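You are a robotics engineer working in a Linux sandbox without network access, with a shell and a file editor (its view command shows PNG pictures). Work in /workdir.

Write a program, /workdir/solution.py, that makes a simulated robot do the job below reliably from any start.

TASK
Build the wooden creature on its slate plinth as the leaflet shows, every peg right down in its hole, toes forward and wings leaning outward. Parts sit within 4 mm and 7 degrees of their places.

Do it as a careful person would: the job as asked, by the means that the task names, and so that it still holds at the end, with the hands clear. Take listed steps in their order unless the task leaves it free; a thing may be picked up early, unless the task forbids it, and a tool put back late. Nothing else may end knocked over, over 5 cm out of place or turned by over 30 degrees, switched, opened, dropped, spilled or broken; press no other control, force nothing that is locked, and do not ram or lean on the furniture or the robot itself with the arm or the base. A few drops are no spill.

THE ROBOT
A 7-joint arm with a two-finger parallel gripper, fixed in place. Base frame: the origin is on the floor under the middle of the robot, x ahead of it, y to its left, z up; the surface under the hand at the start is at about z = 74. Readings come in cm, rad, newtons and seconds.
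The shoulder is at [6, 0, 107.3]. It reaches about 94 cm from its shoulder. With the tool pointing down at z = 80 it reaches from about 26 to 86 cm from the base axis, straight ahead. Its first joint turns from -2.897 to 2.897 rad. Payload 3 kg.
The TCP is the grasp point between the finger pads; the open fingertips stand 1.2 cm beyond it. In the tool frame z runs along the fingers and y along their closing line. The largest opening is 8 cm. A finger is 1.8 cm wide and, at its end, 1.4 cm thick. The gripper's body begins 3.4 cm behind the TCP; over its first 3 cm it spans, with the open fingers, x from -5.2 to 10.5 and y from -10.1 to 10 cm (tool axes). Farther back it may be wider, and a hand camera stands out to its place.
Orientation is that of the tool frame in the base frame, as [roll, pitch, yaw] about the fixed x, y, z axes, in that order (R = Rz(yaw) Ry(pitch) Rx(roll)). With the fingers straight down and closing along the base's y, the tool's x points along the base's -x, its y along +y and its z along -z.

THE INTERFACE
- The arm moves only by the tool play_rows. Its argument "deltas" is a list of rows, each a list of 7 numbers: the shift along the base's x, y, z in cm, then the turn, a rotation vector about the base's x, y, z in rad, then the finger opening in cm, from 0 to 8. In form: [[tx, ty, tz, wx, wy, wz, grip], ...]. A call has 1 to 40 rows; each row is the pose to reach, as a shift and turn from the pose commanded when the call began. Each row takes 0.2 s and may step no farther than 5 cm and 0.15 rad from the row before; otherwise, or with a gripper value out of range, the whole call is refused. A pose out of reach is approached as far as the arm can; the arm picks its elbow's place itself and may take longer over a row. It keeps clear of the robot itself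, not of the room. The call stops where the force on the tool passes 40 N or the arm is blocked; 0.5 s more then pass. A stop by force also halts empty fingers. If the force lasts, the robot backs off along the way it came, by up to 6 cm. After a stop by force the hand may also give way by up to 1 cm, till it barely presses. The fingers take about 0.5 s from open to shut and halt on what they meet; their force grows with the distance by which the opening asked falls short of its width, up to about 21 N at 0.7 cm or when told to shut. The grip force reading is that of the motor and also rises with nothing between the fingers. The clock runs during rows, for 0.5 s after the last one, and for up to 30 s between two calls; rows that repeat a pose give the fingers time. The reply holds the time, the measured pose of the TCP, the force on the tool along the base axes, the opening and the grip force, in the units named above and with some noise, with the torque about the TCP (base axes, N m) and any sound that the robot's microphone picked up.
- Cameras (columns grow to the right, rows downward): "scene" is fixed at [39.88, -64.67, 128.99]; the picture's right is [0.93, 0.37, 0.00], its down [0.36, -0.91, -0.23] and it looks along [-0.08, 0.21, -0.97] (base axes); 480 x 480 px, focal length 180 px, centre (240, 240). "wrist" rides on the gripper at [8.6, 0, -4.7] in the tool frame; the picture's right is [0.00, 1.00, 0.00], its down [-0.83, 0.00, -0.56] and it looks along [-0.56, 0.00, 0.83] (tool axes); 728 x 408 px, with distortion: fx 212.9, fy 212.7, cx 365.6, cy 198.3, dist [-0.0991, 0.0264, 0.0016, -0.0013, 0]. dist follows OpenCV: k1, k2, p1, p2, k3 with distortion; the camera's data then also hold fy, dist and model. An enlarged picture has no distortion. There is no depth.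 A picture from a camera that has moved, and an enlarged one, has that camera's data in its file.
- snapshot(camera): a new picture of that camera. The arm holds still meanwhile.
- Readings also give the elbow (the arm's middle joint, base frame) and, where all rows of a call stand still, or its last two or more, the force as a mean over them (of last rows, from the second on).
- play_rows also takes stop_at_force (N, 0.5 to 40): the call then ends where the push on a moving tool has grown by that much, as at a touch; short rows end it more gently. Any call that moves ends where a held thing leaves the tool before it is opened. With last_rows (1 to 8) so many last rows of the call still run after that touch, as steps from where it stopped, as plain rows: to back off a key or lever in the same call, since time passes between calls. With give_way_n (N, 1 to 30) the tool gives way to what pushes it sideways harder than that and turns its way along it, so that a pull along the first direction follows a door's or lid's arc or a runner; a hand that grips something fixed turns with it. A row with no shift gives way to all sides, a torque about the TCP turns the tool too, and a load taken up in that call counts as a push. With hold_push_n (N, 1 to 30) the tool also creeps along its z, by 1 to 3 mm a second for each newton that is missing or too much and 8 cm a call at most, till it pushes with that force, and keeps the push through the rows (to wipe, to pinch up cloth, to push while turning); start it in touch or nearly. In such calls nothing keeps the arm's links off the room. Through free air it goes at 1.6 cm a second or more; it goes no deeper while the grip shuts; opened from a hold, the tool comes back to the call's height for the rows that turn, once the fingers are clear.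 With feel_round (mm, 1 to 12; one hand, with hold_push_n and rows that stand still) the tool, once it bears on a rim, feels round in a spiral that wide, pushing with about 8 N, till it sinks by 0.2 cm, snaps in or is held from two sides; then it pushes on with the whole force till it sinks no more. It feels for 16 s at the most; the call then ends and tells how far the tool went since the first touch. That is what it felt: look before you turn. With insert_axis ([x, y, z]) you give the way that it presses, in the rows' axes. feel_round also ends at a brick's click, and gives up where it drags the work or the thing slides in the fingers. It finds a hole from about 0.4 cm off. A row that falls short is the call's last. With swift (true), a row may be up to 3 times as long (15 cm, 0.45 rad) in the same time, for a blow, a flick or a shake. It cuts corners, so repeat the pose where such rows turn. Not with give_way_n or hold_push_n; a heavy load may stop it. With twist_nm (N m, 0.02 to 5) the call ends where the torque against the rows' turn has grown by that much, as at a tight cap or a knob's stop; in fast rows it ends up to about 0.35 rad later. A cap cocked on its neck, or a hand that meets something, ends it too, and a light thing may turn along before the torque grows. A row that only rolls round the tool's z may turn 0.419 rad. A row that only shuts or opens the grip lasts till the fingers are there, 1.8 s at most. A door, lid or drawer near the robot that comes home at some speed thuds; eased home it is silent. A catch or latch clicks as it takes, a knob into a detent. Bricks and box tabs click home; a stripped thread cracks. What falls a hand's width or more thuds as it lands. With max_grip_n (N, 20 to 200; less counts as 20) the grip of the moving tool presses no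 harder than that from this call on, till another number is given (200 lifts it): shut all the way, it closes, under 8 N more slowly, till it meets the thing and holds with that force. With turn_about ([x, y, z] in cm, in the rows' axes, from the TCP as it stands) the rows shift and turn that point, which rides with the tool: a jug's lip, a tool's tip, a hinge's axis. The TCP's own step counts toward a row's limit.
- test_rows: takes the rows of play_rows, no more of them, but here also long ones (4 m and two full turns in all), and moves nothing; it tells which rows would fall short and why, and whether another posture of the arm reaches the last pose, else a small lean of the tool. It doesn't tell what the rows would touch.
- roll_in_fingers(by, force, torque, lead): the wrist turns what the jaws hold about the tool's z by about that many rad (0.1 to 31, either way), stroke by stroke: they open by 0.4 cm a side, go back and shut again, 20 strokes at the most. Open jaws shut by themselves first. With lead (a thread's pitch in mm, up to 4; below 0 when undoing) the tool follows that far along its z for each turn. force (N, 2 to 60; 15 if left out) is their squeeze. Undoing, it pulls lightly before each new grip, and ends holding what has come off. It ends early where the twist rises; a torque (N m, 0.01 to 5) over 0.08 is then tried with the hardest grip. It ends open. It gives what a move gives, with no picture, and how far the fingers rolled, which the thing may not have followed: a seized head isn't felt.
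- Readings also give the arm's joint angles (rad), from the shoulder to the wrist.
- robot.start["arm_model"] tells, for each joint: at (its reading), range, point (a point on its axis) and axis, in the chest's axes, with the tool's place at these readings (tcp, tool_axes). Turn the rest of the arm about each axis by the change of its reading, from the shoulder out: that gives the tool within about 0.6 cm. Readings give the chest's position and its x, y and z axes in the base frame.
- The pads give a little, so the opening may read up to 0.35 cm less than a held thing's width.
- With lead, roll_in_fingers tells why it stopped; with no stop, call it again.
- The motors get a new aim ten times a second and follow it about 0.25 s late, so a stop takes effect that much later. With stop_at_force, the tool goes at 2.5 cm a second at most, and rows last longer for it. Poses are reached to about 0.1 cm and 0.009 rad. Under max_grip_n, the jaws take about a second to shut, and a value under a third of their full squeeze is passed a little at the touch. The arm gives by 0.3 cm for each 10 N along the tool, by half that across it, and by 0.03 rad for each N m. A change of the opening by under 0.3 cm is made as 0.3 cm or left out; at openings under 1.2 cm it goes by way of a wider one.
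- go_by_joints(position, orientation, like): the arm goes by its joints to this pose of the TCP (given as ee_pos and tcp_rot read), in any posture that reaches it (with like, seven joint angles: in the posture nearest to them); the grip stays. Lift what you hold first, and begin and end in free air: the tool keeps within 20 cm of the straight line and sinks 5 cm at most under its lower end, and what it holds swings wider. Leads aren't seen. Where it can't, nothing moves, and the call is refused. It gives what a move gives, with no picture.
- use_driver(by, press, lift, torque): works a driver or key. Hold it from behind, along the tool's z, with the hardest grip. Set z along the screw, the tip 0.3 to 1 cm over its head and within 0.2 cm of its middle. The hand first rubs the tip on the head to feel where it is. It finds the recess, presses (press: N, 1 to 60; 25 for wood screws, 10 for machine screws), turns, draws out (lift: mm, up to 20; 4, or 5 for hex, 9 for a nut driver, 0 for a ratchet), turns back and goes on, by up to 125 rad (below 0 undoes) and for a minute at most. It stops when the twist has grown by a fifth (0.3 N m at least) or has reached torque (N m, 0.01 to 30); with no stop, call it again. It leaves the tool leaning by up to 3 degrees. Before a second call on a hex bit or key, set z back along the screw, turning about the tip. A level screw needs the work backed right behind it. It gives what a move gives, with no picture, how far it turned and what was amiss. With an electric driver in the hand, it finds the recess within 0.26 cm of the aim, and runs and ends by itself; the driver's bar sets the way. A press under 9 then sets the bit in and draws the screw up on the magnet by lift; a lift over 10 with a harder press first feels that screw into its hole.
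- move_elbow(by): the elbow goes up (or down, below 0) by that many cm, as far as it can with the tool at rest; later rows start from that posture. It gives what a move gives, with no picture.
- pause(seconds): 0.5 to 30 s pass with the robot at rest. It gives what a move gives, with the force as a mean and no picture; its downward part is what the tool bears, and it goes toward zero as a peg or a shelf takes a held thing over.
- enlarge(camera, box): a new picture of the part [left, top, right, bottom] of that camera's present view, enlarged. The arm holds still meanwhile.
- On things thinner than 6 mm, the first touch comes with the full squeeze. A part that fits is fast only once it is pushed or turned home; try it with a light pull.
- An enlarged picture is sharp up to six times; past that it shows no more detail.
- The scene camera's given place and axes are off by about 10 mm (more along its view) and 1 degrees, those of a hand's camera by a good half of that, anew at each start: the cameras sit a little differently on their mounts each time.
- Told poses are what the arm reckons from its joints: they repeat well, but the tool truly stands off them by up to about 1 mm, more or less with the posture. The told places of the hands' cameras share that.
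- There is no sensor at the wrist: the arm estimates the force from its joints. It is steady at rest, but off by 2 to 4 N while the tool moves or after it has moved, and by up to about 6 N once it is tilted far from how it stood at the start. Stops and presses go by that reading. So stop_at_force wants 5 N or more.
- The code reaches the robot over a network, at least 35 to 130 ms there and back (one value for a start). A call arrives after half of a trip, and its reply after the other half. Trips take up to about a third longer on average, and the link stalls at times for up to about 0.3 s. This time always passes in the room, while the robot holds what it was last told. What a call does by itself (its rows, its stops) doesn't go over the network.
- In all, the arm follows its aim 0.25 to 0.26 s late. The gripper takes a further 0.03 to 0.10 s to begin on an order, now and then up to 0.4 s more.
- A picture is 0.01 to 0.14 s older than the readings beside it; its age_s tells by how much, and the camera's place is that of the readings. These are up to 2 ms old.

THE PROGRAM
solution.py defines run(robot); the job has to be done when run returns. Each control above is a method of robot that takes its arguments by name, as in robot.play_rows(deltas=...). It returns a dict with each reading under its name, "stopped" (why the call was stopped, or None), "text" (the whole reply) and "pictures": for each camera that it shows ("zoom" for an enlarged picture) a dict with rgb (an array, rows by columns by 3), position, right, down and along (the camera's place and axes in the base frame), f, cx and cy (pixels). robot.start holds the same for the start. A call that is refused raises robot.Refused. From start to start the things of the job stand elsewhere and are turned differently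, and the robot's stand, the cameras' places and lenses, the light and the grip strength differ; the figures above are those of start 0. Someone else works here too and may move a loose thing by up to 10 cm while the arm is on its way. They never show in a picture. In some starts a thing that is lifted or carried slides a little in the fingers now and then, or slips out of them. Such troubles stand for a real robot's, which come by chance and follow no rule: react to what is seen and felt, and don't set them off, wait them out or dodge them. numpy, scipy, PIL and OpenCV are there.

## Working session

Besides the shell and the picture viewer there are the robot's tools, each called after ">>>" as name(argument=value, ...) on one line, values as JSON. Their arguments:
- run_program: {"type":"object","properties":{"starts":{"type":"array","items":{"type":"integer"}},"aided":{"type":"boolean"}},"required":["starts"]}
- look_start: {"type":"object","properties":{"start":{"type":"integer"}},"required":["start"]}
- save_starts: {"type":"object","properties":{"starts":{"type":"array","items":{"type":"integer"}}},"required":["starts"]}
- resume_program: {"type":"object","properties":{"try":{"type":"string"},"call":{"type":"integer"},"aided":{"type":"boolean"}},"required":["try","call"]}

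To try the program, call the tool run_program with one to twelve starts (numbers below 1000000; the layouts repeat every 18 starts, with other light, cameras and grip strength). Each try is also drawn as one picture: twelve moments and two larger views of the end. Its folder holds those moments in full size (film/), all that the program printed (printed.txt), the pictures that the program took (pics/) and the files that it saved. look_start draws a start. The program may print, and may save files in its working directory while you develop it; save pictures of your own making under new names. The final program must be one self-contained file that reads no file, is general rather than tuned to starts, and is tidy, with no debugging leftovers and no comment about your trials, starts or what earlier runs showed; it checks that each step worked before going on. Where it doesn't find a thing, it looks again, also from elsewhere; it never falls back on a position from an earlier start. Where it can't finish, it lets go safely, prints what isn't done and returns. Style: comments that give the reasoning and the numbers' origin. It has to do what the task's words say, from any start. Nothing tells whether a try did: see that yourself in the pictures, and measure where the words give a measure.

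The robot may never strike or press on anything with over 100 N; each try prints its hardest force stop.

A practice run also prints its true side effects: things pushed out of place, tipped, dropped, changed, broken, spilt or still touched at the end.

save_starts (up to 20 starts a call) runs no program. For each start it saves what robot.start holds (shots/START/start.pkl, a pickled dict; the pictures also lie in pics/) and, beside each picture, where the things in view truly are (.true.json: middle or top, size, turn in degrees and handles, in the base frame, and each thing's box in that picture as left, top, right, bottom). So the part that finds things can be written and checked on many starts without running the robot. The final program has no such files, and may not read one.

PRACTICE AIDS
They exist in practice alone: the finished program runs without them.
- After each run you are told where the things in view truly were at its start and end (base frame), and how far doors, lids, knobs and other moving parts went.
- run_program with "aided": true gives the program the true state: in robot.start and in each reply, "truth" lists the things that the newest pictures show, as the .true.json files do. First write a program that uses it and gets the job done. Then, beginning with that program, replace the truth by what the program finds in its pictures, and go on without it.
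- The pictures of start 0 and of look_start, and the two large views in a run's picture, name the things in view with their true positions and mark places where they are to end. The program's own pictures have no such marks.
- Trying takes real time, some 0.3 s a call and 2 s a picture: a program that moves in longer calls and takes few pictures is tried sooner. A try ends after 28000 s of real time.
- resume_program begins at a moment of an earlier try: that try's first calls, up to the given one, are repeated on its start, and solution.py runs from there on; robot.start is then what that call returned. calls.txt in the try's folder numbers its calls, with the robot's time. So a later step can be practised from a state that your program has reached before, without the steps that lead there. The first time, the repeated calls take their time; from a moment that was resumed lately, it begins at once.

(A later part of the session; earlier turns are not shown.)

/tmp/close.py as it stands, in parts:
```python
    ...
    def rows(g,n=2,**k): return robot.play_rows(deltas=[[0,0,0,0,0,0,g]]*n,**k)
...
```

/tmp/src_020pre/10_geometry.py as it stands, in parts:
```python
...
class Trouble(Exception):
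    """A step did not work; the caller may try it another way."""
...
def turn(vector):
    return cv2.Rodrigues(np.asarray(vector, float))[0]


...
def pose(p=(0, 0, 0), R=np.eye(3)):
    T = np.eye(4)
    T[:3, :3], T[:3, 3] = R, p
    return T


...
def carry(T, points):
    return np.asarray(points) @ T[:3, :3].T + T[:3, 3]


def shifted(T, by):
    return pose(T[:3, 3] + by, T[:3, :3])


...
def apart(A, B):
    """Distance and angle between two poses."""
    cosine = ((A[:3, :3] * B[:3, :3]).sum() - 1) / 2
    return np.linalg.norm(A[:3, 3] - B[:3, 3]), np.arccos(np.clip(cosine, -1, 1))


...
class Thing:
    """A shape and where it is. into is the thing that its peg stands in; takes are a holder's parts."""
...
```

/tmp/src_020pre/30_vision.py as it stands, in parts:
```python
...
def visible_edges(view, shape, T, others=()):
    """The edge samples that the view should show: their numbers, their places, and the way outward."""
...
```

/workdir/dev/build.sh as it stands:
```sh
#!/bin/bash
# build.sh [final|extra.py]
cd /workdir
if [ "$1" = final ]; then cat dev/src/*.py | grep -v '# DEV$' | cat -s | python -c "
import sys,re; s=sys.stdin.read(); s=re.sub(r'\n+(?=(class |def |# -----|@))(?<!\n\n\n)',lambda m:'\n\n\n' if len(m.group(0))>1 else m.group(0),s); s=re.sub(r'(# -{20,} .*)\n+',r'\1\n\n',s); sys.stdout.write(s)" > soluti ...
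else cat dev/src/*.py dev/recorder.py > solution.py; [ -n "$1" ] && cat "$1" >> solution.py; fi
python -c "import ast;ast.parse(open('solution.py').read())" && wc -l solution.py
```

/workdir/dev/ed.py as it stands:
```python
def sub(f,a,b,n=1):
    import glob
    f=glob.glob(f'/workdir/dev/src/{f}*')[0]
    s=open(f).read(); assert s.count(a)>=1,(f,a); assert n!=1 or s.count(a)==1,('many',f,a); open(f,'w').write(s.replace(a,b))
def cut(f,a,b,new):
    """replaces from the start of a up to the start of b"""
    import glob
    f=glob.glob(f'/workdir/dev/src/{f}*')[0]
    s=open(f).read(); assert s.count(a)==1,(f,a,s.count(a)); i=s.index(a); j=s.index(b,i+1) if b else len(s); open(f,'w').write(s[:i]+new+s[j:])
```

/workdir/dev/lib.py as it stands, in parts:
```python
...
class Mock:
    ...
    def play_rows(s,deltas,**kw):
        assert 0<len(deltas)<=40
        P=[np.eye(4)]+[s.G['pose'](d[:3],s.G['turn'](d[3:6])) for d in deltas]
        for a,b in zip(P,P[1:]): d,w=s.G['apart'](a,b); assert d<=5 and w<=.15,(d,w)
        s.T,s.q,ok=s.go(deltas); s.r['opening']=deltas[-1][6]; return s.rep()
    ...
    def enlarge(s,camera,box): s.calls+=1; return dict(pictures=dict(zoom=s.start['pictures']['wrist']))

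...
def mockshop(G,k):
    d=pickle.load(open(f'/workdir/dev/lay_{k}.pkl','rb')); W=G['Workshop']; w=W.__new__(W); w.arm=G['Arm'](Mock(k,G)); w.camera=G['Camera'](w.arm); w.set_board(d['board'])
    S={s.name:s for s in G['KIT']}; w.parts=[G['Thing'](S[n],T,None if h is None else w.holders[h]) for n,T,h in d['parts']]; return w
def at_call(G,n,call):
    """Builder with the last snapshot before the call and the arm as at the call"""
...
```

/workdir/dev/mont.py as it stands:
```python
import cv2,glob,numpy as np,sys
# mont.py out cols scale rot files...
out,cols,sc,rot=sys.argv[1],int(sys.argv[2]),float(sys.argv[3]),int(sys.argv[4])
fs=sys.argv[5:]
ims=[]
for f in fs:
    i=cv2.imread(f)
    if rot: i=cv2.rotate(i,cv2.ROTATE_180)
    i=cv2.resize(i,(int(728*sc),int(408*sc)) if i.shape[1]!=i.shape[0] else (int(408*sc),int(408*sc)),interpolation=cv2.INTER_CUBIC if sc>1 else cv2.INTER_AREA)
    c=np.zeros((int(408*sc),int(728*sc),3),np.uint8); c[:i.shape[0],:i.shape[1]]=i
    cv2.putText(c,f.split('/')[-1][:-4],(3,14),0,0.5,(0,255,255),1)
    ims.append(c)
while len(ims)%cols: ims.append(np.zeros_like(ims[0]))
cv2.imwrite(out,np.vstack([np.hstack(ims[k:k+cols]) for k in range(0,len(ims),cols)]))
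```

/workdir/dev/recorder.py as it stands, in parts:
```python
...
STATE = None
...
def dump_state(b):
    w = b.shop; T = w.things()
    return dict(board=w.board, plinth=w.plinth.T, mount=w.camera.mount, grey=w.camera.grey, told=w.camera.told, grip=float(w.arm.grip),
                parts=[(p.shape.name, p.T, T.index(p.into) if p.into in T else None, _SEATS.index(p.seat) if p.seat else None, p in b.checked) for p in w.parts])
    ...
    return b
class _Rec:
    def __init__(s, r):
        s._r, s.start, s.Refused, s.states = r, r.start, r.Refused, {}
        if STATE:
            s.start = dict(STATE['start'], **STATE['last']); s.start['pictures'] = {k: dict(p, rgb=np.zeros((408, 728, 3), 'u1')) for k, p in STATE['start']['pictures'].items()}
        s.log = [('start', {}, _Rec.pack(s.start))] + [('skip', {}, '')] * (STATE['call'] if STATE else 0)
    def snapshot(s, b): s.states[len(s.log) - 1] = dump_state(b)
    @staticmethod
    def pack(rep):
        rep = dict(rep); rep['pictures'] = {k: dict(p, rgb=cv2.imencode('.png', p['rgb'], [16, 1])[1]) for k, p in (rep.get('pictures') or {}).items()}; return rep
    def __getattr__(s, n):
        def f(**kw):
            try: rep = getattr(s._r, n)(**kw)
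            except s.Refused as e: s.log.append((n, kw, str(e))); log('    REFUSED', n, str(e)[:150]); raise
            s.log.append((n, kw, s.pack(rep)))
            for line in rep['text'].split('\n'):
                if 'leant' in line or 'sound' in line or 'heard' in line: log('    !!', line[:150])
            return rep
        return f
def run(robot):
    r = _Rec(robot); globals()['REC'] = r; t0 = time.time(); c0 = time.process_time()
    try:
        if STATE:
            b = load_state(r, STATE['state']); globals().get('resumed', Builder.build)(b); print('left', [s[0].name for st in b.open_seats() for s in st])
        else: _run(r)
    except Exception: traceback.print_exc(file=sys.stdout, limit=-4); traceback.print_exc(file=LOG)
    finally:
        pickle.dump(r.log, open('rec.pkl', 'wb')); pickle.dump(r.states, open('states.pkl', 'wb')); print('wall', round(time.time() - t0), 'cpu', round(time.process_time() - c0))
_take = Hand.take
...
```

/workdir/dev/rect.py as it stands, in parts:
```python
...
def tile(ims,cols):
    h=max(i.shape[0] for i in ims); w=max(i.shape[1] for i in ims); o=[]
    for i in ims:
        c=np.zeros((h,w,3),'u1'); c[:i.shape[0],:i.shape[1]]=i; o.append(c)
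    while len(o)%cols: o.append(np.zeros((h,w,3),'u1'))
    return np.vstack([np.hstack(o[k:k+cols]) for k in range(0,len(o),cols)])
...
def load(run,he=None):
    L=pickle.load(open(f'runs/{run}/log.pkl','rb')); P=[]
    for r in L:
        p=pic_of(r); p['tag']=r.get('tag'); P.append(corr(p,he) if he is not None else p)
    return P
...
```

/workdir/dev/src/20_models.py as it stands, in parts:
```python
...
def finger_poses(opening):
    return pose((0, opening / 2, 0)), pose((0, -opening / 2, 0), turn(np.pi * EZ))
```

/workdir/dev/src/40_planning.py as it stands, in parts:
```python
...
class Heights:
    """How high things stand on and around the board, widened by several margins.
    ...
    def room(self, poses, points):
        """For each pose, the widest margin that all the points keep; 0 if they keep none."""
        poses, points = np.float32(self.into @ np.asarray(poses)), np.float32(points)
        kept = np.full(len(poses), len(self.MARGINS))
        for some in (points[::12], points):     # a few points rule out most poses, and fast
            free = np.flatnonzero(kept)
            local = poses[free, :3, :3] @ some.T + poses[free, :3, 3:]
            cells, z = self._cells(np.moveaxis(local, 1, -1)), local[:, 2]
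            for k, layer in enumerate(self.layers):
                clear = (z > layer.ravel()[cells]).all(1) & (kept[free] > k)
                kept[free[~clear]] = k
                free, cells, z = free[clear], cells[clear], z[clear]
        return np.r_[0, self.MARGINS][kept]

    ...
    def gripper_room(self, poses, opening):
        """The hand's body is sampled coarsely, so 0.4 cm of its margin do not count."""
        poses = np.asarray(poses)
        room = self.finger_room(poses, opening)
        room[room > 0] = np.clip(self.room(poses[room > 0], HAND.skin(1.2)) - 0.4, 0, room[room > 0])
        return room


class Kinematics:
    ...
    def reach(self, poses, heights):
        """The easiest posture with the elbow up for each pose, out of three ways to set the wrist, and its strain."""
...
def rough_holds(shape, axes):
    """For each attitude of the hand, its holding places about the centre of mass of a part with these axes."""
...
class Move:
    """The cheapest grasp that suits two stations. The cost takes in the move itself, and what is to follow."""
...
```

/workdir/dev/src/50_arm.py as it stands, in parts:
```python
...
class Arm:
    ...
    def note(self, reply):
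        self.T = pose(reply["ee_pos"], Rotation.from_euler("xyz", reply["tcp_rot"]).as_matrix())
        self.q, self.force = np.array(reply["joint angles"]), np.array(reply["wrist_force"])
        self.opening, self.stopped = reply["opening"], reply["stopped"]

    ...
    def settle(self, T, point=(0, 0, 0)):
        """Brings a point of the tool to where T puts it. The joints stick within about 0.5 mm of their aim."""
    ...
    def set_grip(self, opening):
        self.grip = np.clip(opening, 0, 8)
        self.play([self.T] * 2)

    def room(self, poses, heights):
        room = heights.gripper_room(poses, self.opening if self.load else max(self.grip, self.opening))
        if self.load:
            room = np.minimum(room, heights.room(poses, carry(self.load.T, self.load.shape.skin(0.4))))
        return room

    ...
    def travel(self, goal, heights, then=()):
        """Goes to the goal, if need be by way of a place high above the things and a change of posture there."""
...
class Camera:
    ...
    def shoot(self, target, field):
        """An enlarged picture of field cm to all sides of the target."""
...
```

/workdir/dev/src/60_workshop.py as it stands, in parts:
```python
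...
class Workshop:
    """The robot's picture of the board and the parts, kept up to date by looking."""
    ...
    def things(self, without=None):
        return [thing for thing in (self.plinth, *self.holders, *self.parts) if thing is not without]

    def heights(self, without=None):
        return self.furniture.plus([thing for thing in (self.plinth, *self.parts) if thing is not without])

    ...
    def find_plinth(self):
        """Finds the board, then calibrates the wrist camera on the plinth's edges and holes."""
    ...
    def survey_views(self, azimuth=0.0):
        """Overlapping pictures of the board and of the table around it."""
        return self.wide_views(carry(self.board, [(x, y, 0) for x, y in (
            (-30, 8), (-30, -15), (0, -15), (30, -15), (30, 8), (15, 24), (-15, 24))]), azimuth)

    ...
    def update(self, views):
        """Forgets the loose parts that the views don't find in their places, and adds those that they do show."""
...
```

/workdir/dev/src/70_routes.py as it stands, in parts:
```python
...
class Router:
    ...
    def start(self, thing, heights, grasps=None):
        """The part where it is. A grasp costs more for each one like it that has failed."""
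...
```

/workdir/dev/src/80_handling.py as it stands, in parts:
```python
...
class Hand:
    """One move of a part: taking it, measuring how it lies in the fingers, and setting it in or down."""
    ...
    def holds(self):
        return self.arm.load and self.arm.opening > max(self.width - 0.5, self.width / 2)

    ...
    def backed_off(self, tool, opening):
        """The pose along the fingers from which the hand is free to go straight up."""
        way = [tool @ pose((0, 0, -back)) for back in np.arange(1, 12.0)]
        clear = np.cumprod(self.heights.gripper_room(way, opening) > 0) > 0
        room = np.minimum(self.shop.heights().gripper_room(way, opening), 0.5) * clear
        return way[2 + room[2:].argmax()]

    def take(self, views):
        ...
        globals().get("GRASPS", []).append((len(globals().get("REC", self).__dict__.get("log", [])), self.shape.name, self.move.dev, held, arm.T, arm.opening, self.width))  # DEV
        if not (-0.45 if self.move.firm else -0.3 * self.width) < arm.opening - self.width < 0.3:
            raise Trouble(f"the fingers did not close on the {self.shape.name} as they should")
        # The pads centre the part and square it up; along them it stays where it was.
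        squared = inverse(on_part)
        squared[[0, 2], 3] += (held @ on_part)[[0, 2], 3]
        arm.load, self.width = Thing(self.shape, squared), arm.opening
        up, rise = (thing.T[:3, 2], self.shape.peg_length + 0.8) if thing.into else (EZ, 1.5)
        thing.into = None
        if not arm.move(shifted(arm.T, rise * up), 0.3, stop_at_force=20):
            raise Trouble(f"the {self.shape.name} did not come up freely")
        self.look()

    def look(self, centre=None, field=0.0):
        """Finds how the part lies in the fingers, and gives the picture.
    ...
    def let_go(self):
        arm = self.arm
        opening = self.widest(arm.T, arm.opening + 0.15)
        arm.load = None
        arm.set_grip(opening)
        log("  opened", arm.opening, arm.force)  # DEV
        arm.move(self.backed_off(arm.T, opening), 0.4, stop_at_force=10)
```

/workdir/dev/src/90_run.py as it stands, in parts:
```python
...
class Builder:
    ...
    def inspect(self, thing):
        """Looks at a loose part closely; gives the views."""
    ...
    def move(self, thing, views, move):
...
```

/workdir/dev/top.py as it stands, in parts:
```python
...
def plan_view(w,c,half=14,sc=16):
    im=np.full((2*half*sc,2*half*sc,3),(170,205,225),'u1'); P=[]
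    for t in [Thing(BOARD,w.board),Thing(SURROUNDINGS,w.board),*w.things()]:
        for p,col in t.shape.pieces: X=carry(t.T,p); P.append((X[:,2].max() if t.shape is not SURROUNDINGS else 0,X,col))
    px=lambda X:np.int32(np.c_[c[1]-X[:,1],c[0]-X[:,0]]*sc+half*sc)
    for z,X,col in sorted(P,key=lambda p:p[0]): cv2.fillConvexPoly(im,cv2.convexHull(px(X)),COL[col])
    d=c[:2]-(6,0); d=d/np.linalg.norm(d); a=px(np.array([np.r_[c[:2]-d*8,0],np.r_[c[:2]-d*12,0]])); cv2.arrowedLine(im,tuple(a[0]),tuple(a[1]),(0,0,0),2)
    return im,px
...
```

```bash
cd /workdir/dev && export OMP_NUM_THREADS=1 && cat > /tmp/e.py <<'E'
from ed import *
sub('40','''        poses, points = np.float32(self.into @ np.asarray(poses)), np.float32(points)
        kept =''','''        if len(poses) > 1000:       # a few at a time, to spare memory
            return np.concatenate([self.room(poses[k:k + 1000], points) for k in range(0, len(poses), 1000)])
        poses, points = np.float32(self.into @ np.asarray(poses)), np.float32(points)
        kept =''')
E
PYTHONPATH=. python /tmp/e.py
python - <<'E'
import re,glob
s=open('recorder.py').read()
s=s.replace("class _Rec:","class _Log:\n    def __init__(s): s.n, s.f = 0, open('rec.pkl', 'wb')\n    def __len__(s): return s.n\n    def append(s, x): pickle.dump(x, s.f); s.f.flush(); s.n += 1\nclass _Rec:")
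s=s.replace("        s.log = [('start', {}, _Rec.pack(s.start))] + [('skip', {}, '')] * (STATE['call'] if STATE else 0)","        s.log = _Log(); [s.log.append(x) for x in [('start', {}, _Rec.pack(s.start))] + [('skip', {}, '')] * (STATE['call'] if STATE else 0)]")
s=s.replace("def snapshot(s, b): s.states[len(s.log) - 1] = dump_state(b)","def snapshot(s, b): s.states[len(s.log) - 1] = dump_state(b); pickle.dump(s.states, open('states.pkl', 'wb'))")
s=s.replace("pickle.dump(r.log, open('rec.pkl', 'wb')); pickle.dump(r.states, open('states.pkl', 'wb')); print('wall', round(time.time() - t0), 'cpu', round(time.process_time() - c0))","import resource; print('wall', round(time.time() - t0), 'cpu', round(time.process_time() - c0), 'MB', resource.getrusage(0).ru_maxrss // 1024)")
open('recorder.py','w').write(s)
for f in glob.glob('*.py'):
    s=open(f).read(); t=re.sub(r"pickle\.load\(open\(((?:rundir\([^()]*\))|d)\+'/rec\.pkl','rb'\)\)",r"load_rec(\1)",s)
    if f=='lib.py': t+='''
def load_rec(d):
    f=open(d+'/rec.pkl','rb'); L=[]
    while True:
        try: x=pickle.load(f)
        except Exception: return L
        if isinstance(x,list): return x
        L.append(x)
'''
    if t!=s: open(f,'w').write(t); print(f)
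E
grep -l "rec.pkl" *.py
grep -n "front leg\|TROUBLE\|forgets" ../runs/021_start26/log.txt | head -20 | cut -c1-200; grep -B8 -A6 TROUBLE ../runs/021_start15/log.txt | cut -c1-160
cat > far.py <<'E'
from top import *
w=mockshop(G,8); K=w.arm.kinematics; H=Heights(w.board,[])
for tilt in range(0,91,10):
    out=[]
    for yaw in (0,np.pi/2,np.pi):
        rs=np.arange(70,105,.5); P=[pose((6+r*np.cos(.7),r*np.sin(.7),75.8),turn(.7*EZ)@turn(-np.radians(tilt)*EY)@turn(yaw*EZ)@DOWN) for r in rs]
        s=K.reach(P,H)[1]; ok=np.isfinite(s); out.append((rs[ok].max() if ok.any() else None,float(H.gripper_room(P[:1],3)[0])))
    print(tilt,out)
b=at_call(G,'21:26',300); t=next(p for p in b.shop.parts if p.shape is FRONT_LEG and not p.seat)
X=carry(t.T,t.shape.corners); r=np.linalg.norm(X[:,:2]-(6,0),axis=1); print(r.min(),r.max(),t.T)
cv2.imwrite('t.png',plan_view(b.shop,t.middle,12,16)[0])
E
python far.py
```

```text
ik3.py
ik1.py
lib.py
g1.py
showcalls.py
resume.py
calls.py
ik2.py
lib.py
recorder.py
15:[75] inspect front leg 3 [('front leg', 0.95)]
17:[75] MOVE front leg 9.9 p-1 w2.4 g1.1 t34/34 c0.9/0.4 table
19:[79] TROUBLE the front leg is no longer where it was
20:[86]   forgets front leg [69.6 58.9 75.3]
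25:[102] inspect front leg 3 [('front leg', 0.91)]
27:[102] MOVE front leg 10.1 p-1 w6.9 g0.9 t0/1 c0.2/0.2 table
39:[136] inspect front leg 3 [('front leg', 0.73)]
41:[136] MOVE front leg 6.4 p0 w2.4 g1.1 t53/38 c1.5/1.3 plinth
54:[172] SEAT front leg 3 0.92 ([0.04, 0.02, 0.05], [-0.003, -0.003, -0.006])
58:[186] inspect front leg 3 [('front leg', 0.88)]
60:[186] MOVE front leg inf p0 w2.4 g0.5 t90/2 cinf/0.1 plinth
61:[186] TROUBLE there is no way to take the front leg to its seat
64:[202] inspect front leg 3 [('front leg', 0.86)]
66:[202] MOVE front leg inf p0 w2.4 g0.5 t90/2 cinf/0.1 plinth
67:[202] TROUBLE there is no way to take the front leg to its seat
70:[218] inspect front leg 3 [('front leg', 0.94)]
72:[218] MOVE front leg inf p0 w2.4 g0.5 t90/2 cinf/0.1 plinth
73:[218] TROUBLE there is no way to take the front leg to its seat
76:[236] inspect front leg 3 [('front leg', 0.82)]
78:[236] MOVE front leg inf p0 w2.4 g0.5 t90/2 cinf/0.1 plinth
[499]     elbow [0.52 0.52 0.19] [0.02 0.  ] 
[502] SEAT neck 3 0.91 ([-0.12, -0.01, 0.01], [0.002, 0.006, -0.002])
[509]     by way out
[512]     by joints
[515] inspect left wing 3 [('left wing', 0.97), ('right wing', 0.63)]
[515]   moved by ([-0.04, 0.03, 0.02], [-0.002, 0.0, 0.002]) [ 81.5  -28.04  74.64]
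[515] MOVE left wing 13.1 p-1 w4.3 g1.5 t46/30 c2.1/0.4 holder
[516]     by way out
[516] TROUBLE the arm finds no way
[523] searched, lacking []
[529]     elbow [-0.44 -0.29 -0.  ] [0.12 0.  ] 
[533] inspect left wing 3 [('left wing', 0.95), ('right wing', 0.59)]
[533]   moved by ([0.03, -0.04, -0.02], [0.002, -0.0, -0.007]) [ 81.55 -28.03  74.67]
[533] MOVE left wing 13.4 p-1 w4.9 g2.2 t11/62 c0.6/1.6 holder
[537]     elbow [-0.39 -0.32 -0.  ] [0.05 0.  ] 
0 [(np.float64(79.5), 0.9), (np.float64(79.5), 0.9), (np.float64(79.5), 0.9)]
10 [(np.float64(83.0), 0.5), (np.float64(83.0), 0.25), (np.float64(83.0), 0.5)]
20 [(np.float64(85.5), 0.5), (np.float64(85.5), 0.0), (np.float64(85.5), 0.5)]
30 [(np.float64(87.5), 0.5), (np.float64(87.5), 0.0), (np.float64(87.5), 0.5)]
40 [(np.float64(88.5), 0.0), (np.float64(88.5), 0.0), (np.float64(88.5), 0.5)]
50 [(np.float64(88.5), 0.0), (np.float64(88.5), 0.0), (np.float64(88.5), 0.5)]
60 [(np.float64(86.0), 0.0), (np.float64(86.0), 0.0), (np.float64(86.0), 0.0)]
70 [(None, 0.0), (None, 0.0), (None, 0.0)]
80 [(None, 0.0), (None, 0.0), (None, 0.0)]
90 [(None, 0.0), (None, 0.0), (None, 0.0)]
88.49224413443682 95.40125435042754 [[ 0.682 -0.009  0.731 73.109]
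 [-0.731  0.009  0.682 59.519]
 [-0.013 -1.    -0.001 75.321]
 [ 0.     0.     0.     1.   ]]
```

View /workdir/dev/t.png

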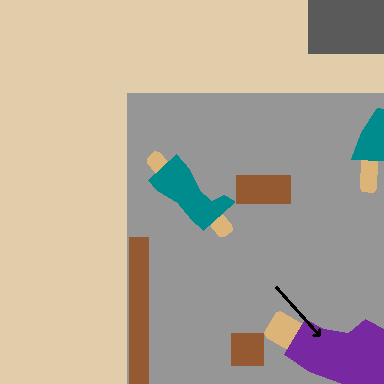

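```bash
cd /workdir/dev && export OMP_NUM_THREADS=1 && cat > far.py <<'E'
from top import *
b=at_call(G,'21:26',300); t=next(p for p in b.shop.parts if p.shape is FRONT_LEG and not p.seat); K=b.arm.kinematics
H=b.shop.heights(without=t); centre=carry(t.T,t.shape.centre_of_mass); P=[];W=[];C=[]
for R,places,widths,costs in rough_holds(t.shape,tuple(t.T[:3,:3].ravel())):
    for flip in finger_poses(0):
        tools=np.tile(pose(R=R)@flip,(len(places),1,1)); tools[:,:3,3]=centre+places@R.T
        k=np.linalg.norm(tools[:,:2,3]-(6,0),axis=1)<89.2; P+=list(tools[k]); W+=list(widths[k]); C+=list(costs[k])
P,W,C=map(np.array,(P,W,C)); print(len(P))
for name,h in (('all',H),('bare',Heights(b.shop.board,[Thing(BOARD,b.shop.board)]))):
    room=h.gripper_room(P,W+.6); k=np.flatnonzero(room>0); print(name,len(k))
    for dz in (0,.3):
        s=K.reach([shifted(T,-dz*EZ) for T in P[k]],h)[1]; j=k[np.isfinite(s)]; print(' dz',dz,len(j))
        for i in j[np.argsort(C[j])][:3]: print('   ',C[i].round(1),W[i].round(1),room[i],np.linalg.norm(P[i,:2,3]-(6,0)).round(2),P[i,2,3].round(2),np.degrees(np.arccos(-P[i,2,2])).round())
E
python far.py
```

```text
47208
all 255
 dz 0 0
 dz 0.3 0
bare 2778
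 dz 0 14
    1.9 2.6 0.5 89.15 76.45 46.0
    1.9 2.6 0.25 89.01 76.3 46.0
    1.9 2.6 0.25 88.88 76.16 46.0
 dz 0.3 8
    1.9 2.6 0.25 89.01 76.3 46.0
    1.9 2.6 0.25 88.88 76.16 46.0
    2.2 2.6 0.5 89.08 76.52 46.0
```

```bash
cd /workdir && grep -n " 614.5 s" runs/021_start17/calls.txt; cat > solution.py <<'E'
def run(robot):
    def show(tag, r): print(tag, r['t'], r['ee_pos'], r['wrist_force'], r['opening'], (r['stopped'] or '')[:40]); return r['stopped']
    show('start', robot.start); z=robot.start['ee_pos'][2]
    robot.enlarge(camera='wrist', box=[250,60,480,290])
    for k in range(3):
        r=robot.play_rows(deltas=[[0,0,.3*k,0,0,0,0] for k in range(1,9)], stop_at_force=12)
        if not show('up', r): break
        show('down', robot.play_rows(deltas=[[0,0,(z-r['ee_pos'][2])*k/5,0,0,0,0] for k in range(1,6)], stop_at_force=25))
        show('open', robot.play_rows(deltas=[[0,0,0,0,0,0,3]]*2))
        robot.enlarge(camera='wrist', box=[250,60,480,290])
        show('shut', robot.play_rows(deltas=[[0,0,0,0,0,0,0]]*2))
    robot.snapshot(camera='wrist')
E
```

```text
479:479 614.5 s play_rows
```

>>> resume_program(try="021_start17", call=479)

```text
start 17: the program ran to its end; ended at 632 s after 17 calls; force stops 0; side effects: model tail is still touched; picture: runs/028_start17/film.png
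truly, at the start (base frame, cm): slim front leg middle [75.1, 0.4, 75.3], turned 85.0 degrees; slim front leg middle [70.3, 36.1, 75.3], turned -86.0 degrees; big hind leg middle [69.3, -2.9, 78.0], turned 49.0 degrees; big hind leg middle [71.5, 10.2, 78.0], turned -10.0 degrees; creature body middle [56.0, -13.5, 77.1], turned -90.0 degrees; creature neck middle [70.4, 40.9, 75.8], turned -69.0 degrees; plumed tail middle [75.0, -8.8, 79.7], turned -90.0 degrees; red crest middle [65.0, -25.1, 77.1], turned -90.0 degrees; orange crest middle [56.0, -25.5, 76.6], turned -90.0 degrees; left wing middle [72.6, -15.4, 74.9], turned -34.0 degrees; right wing middle [81.4, 44.9, 75.2], turned -61.0 degrees; yellow ruff middle [56.0, 32.5, 75.9], turned -90.0 degrees; creature head middle [38.7, 32.5, 75.7], turned -122.0 degrees; cream horn middle [49.3, 21.3, 74.7], turned -78.0 degrees; slate plinth middle [58.5, 7.0, 75.9], turned -90.0 degrees; model parts board middle [66.0, 7.0, 75.2], turned -90.0 degrees
truly, at the end (base frame, cm): slim front leg middle [54.9, 11.3, 79.4], turned -89.0 degrees; big hind leg middle [58.0, 3.8, 79.4], turned -90.0 degrees; big hind leg middle [55.0, 3.8, 79.4], turned -89.0 degrees; creature body middle [56.5, 7.1, 84.3], turned -90.0 degrees; creature neck middle [68.8, 41.5, 75.8], turned -70.0 degrees; plumed tail middle [75.0, -9.3, 79.8], turned -91.0 degrees; left wing middle [70.7, -15.2, 74.9], turned -36.0 degrees; right wing middle [79.5, 46.2, 75.0], turned -60.0 degrees; yellow ruff middle [54.4, 33.4, 75.7], turned -93.0 degrees; creature head middle [38.7, 32.5, 75.7], turned -122.0 degrees; model parts board middle [65.9, 6.4, 75.2], turned -90.0 degrees; slate plinth middle [56.5, 7.2, 75.9], turned -90.0 degrees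; creature leaflet middle [93.5, 12.0, 87.3], turned -90.0 degrees; blue postcard pack middle [96.2, -36.0, 75.1], turned -93.0 degrees; folded red t-shirt middle [61.0, -46.0, 75.0], turned -91.0 degrees; folded red t-shirt middle [60.0, -46.4, 77.1], turned -89.0 degrees
start 614.5 [75.14, -10.3, 81.95] [5.0, -3.0, 0.1] 1.19 
up 616.9 [74.92, -10.24, 82.77] [3.2, -3.5, -11.0] 1.19 stopped in row 8: the force on the tool 
down 618.5 [75.0, -10.24, 82.12] [3.8, -5.1, -6.4] 1.19 
open 620.3 [75.01, -10.24, 82.13] [-2.5, -1.2, 0.9] 3.0 
shut 621.5 [75.02, -10.24, 82.13] [-1.5, -2.2, 1.5] 1.19 
up 622.7 [75.03, -10.19, 82.21] [2.6, 0.2, -0.1] 1.19 stopped in row 3: the force on the tool 
down 624.2 [75.04, -10.2, 82.2] [2.3, 0.3, 2.7] 1.19 
open 625.4 [74.87, -10.17, 81.98] [-1.6, -1.6, 0.0] 3.0 
shut 626.6 [74.97, -10.17, 82.1] [2.8, -1.7, 0.8] 1.19 
up 628.0 [74.94, -10.13, 82.14] [2.5, 0.1, -1.6] 1.19 stopped in row 4: the force on the tool 
down 629.5 [74.97, -10.11, 82.03] [0.3, 0.4, -0.3] 1.19 
open 630.7 [74.87, -10.1, 81.94] [-0.9, -0.9, -0.6] 3.0 
shut 631.9 [74.91, -10.06, 82.02] [0.5, 1.1, 0.8] 1.19
```

```bash
cd /workdir && ls runs/028_start17/pics runs/028_start17/film | head -40; cd dev; python mont.py t2.png 2 1 0 $(ls ../runs/028_start17/pics/*zoom*.png | tail -4)
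```

```text
runs/028_start17/film:
00_0s.png
01_23s.png
02_51s.png
03_100s.png
04_128s.png
05_166s.png
06_205s.png
07_255s.png
08_317s.png
09_412s.png
10_516s.png
11_632s.png

runs/028_start17/pics:
523_zoom.json
523_zoom.png
527_zoom.json
527_zoom.png
532_zoom.json
532_zoom.png
537_zoom.json
537_zoom.png
539_wrist.json
539_wrist.png
```

View /workdir/dev/t2.png

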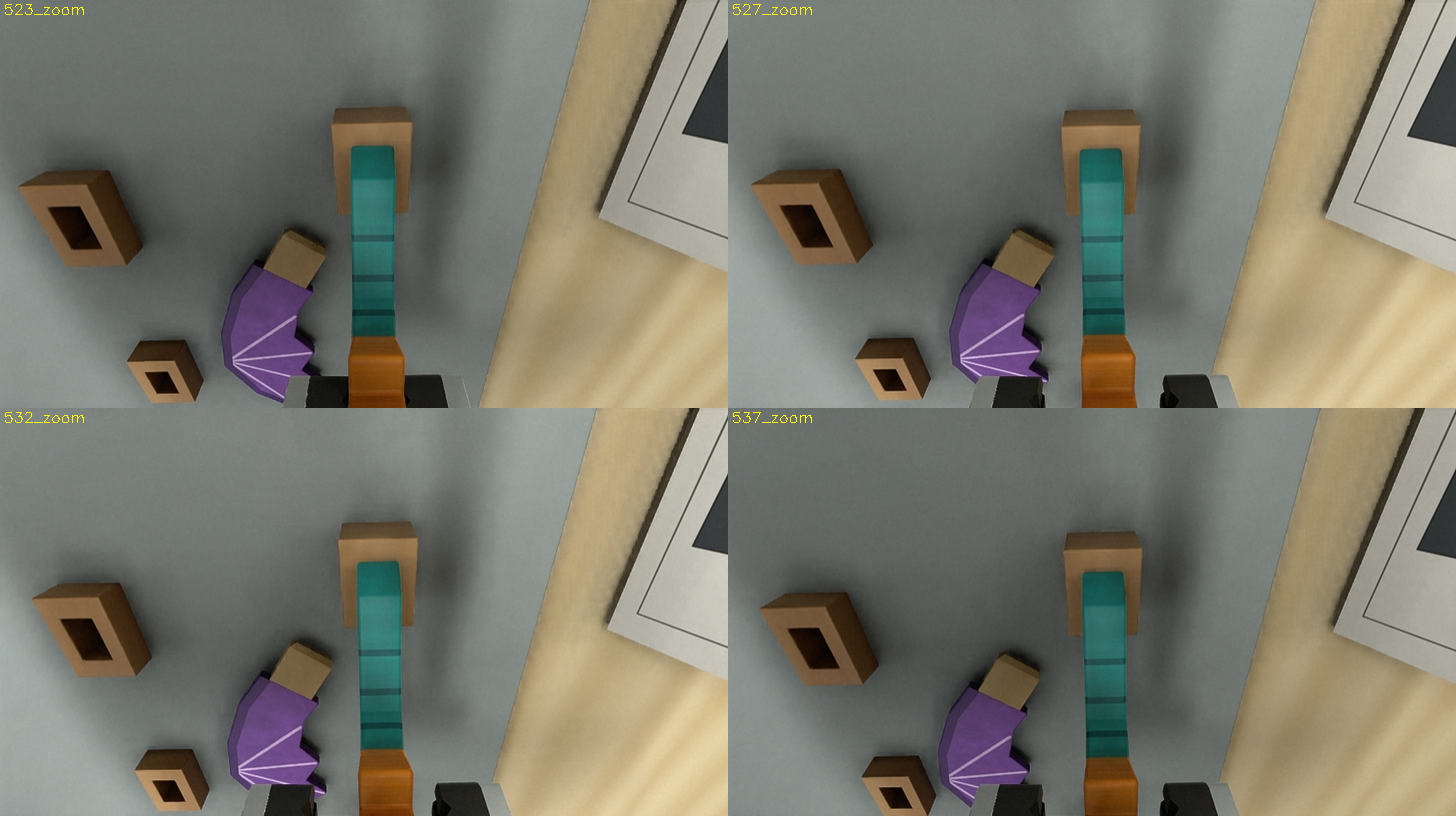

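```bash
cd /workdir/dev && export OMP_NUM_THREADS=1 && cat > /tmp/e.py <<'E'
from ed import *
sub('80','''        thing.into = None
        if not arm.move(shifted(arm.T, rise * up), 0.3, stop_at_force=20):
            raise Trouble(f"the {self.shape.name} did not come up freely")
        self.look()''','''        taken = arm.T
        if not arm.move(shifted(taken, rise * up), 0.3, stop_at_force=12) and self.holds():
            arm.move(taken, 0.3, stop_at_force=25)      # pulling on would drag the board along
            self.let_go()
            raise Trouble(f"the {self.shape.name} did not come up freely")
        thing.into = None
        self.look()''')
E
PYTHONPATH=. python /tmp/e.py
cat > x_close.py <<'E'
def _run(robot):
    shop=Workshop(robot); b=Builder(shop); arm=shop.arm; shop.find_plinth(); shop.update(shop.survey_views())
    t=next(p for p in shop.parts if p.shape is TAIL); views=b.inspect(t); H=shop.heights(without=t)
    here=b.router.start(t,H); here.costs+=9*(here.grasps.dev_pinches!=3); m=Move(here,here); h=Hand(shop,t,m); tool=t.T@m.on_part
    arm.set_grip(2.84); arm.travel(h.backed_off(tool,2.84),shop.heights(),[tool]); arm.move(tool,.3,stop_at_force=7); arm.settle(tool)
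    rng=np.random.default_rng(int(abs(arm.T[0,3])*1000)); n={}
    def shot(): return shop.camera.shoot(carry(arm.T,(0,0,8)),30)
    v=shot(); loose=[p for p in shop.things() if not p.takes and not p.into and p is not t]
    loose=sorted(loose,key=lambda p:-len(visible_edges(v,p.shape,p.T,shop.things(without=p))[0]))[:2]
    def track(v,reach):
        out=[]
        for p in loose:
            T,a=fit(p.shape,p.T,[v],shop.things(without=p),reach,(1,1,.001,.001,.001,.1)); out.append((round(apart(T,p.T)[0],2),round(a,2))); p.T=T
        return out
    first=track(v,(.5,.3,.15)); rows=lambda g,**k: arm.note(robot.play_rows(deltas=[[0,0,0,0,0,0,g]]*2,**k))
    for block in range(30):
        mode=['fast','slow','two'][(block+int(abs(tool[1,3])*100))%3]; worst=0
        for k in range(8):
            arm.move(tool@pose(rng.normal(0,1,3)*(.12,.04,.12),turn(rng.normal(0,.006,3)))); a=arm.T
            if mode=='fast': rows(0,max_grip_n=200)
            if mode=='slow': rows(0,max_grip_n=20)
            if mode=='two': rows(1.6,max_grip_n=200); rows(1.0)
            worst=max(worst,apart(a,arm.T)[0]); n[mode]=n.get(mode,0)+1
            if arm.stopped or arm.opening<.9 or worst>.3: print('BIG',mode,round(worst,2),arm.opening,(arm.stopped or '')[:70],n); return
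            rows(2.84)
        now=track(shot(),(.5,.3,.15)); log(mode,worst,now)
        if any(d>.1 and g>.4 or g<.6*f[1] for (d,g),f in zip(now,first)):
            print('jolt',mode,round(worst,2),[(float(d),g) for d,g in now])
            if all(g<.6*f[1] for (d,g),f in zip(now,first)): break
    print(n)
E
./build.sh dev/x_close.py
```

```text
2396 solution.py
```

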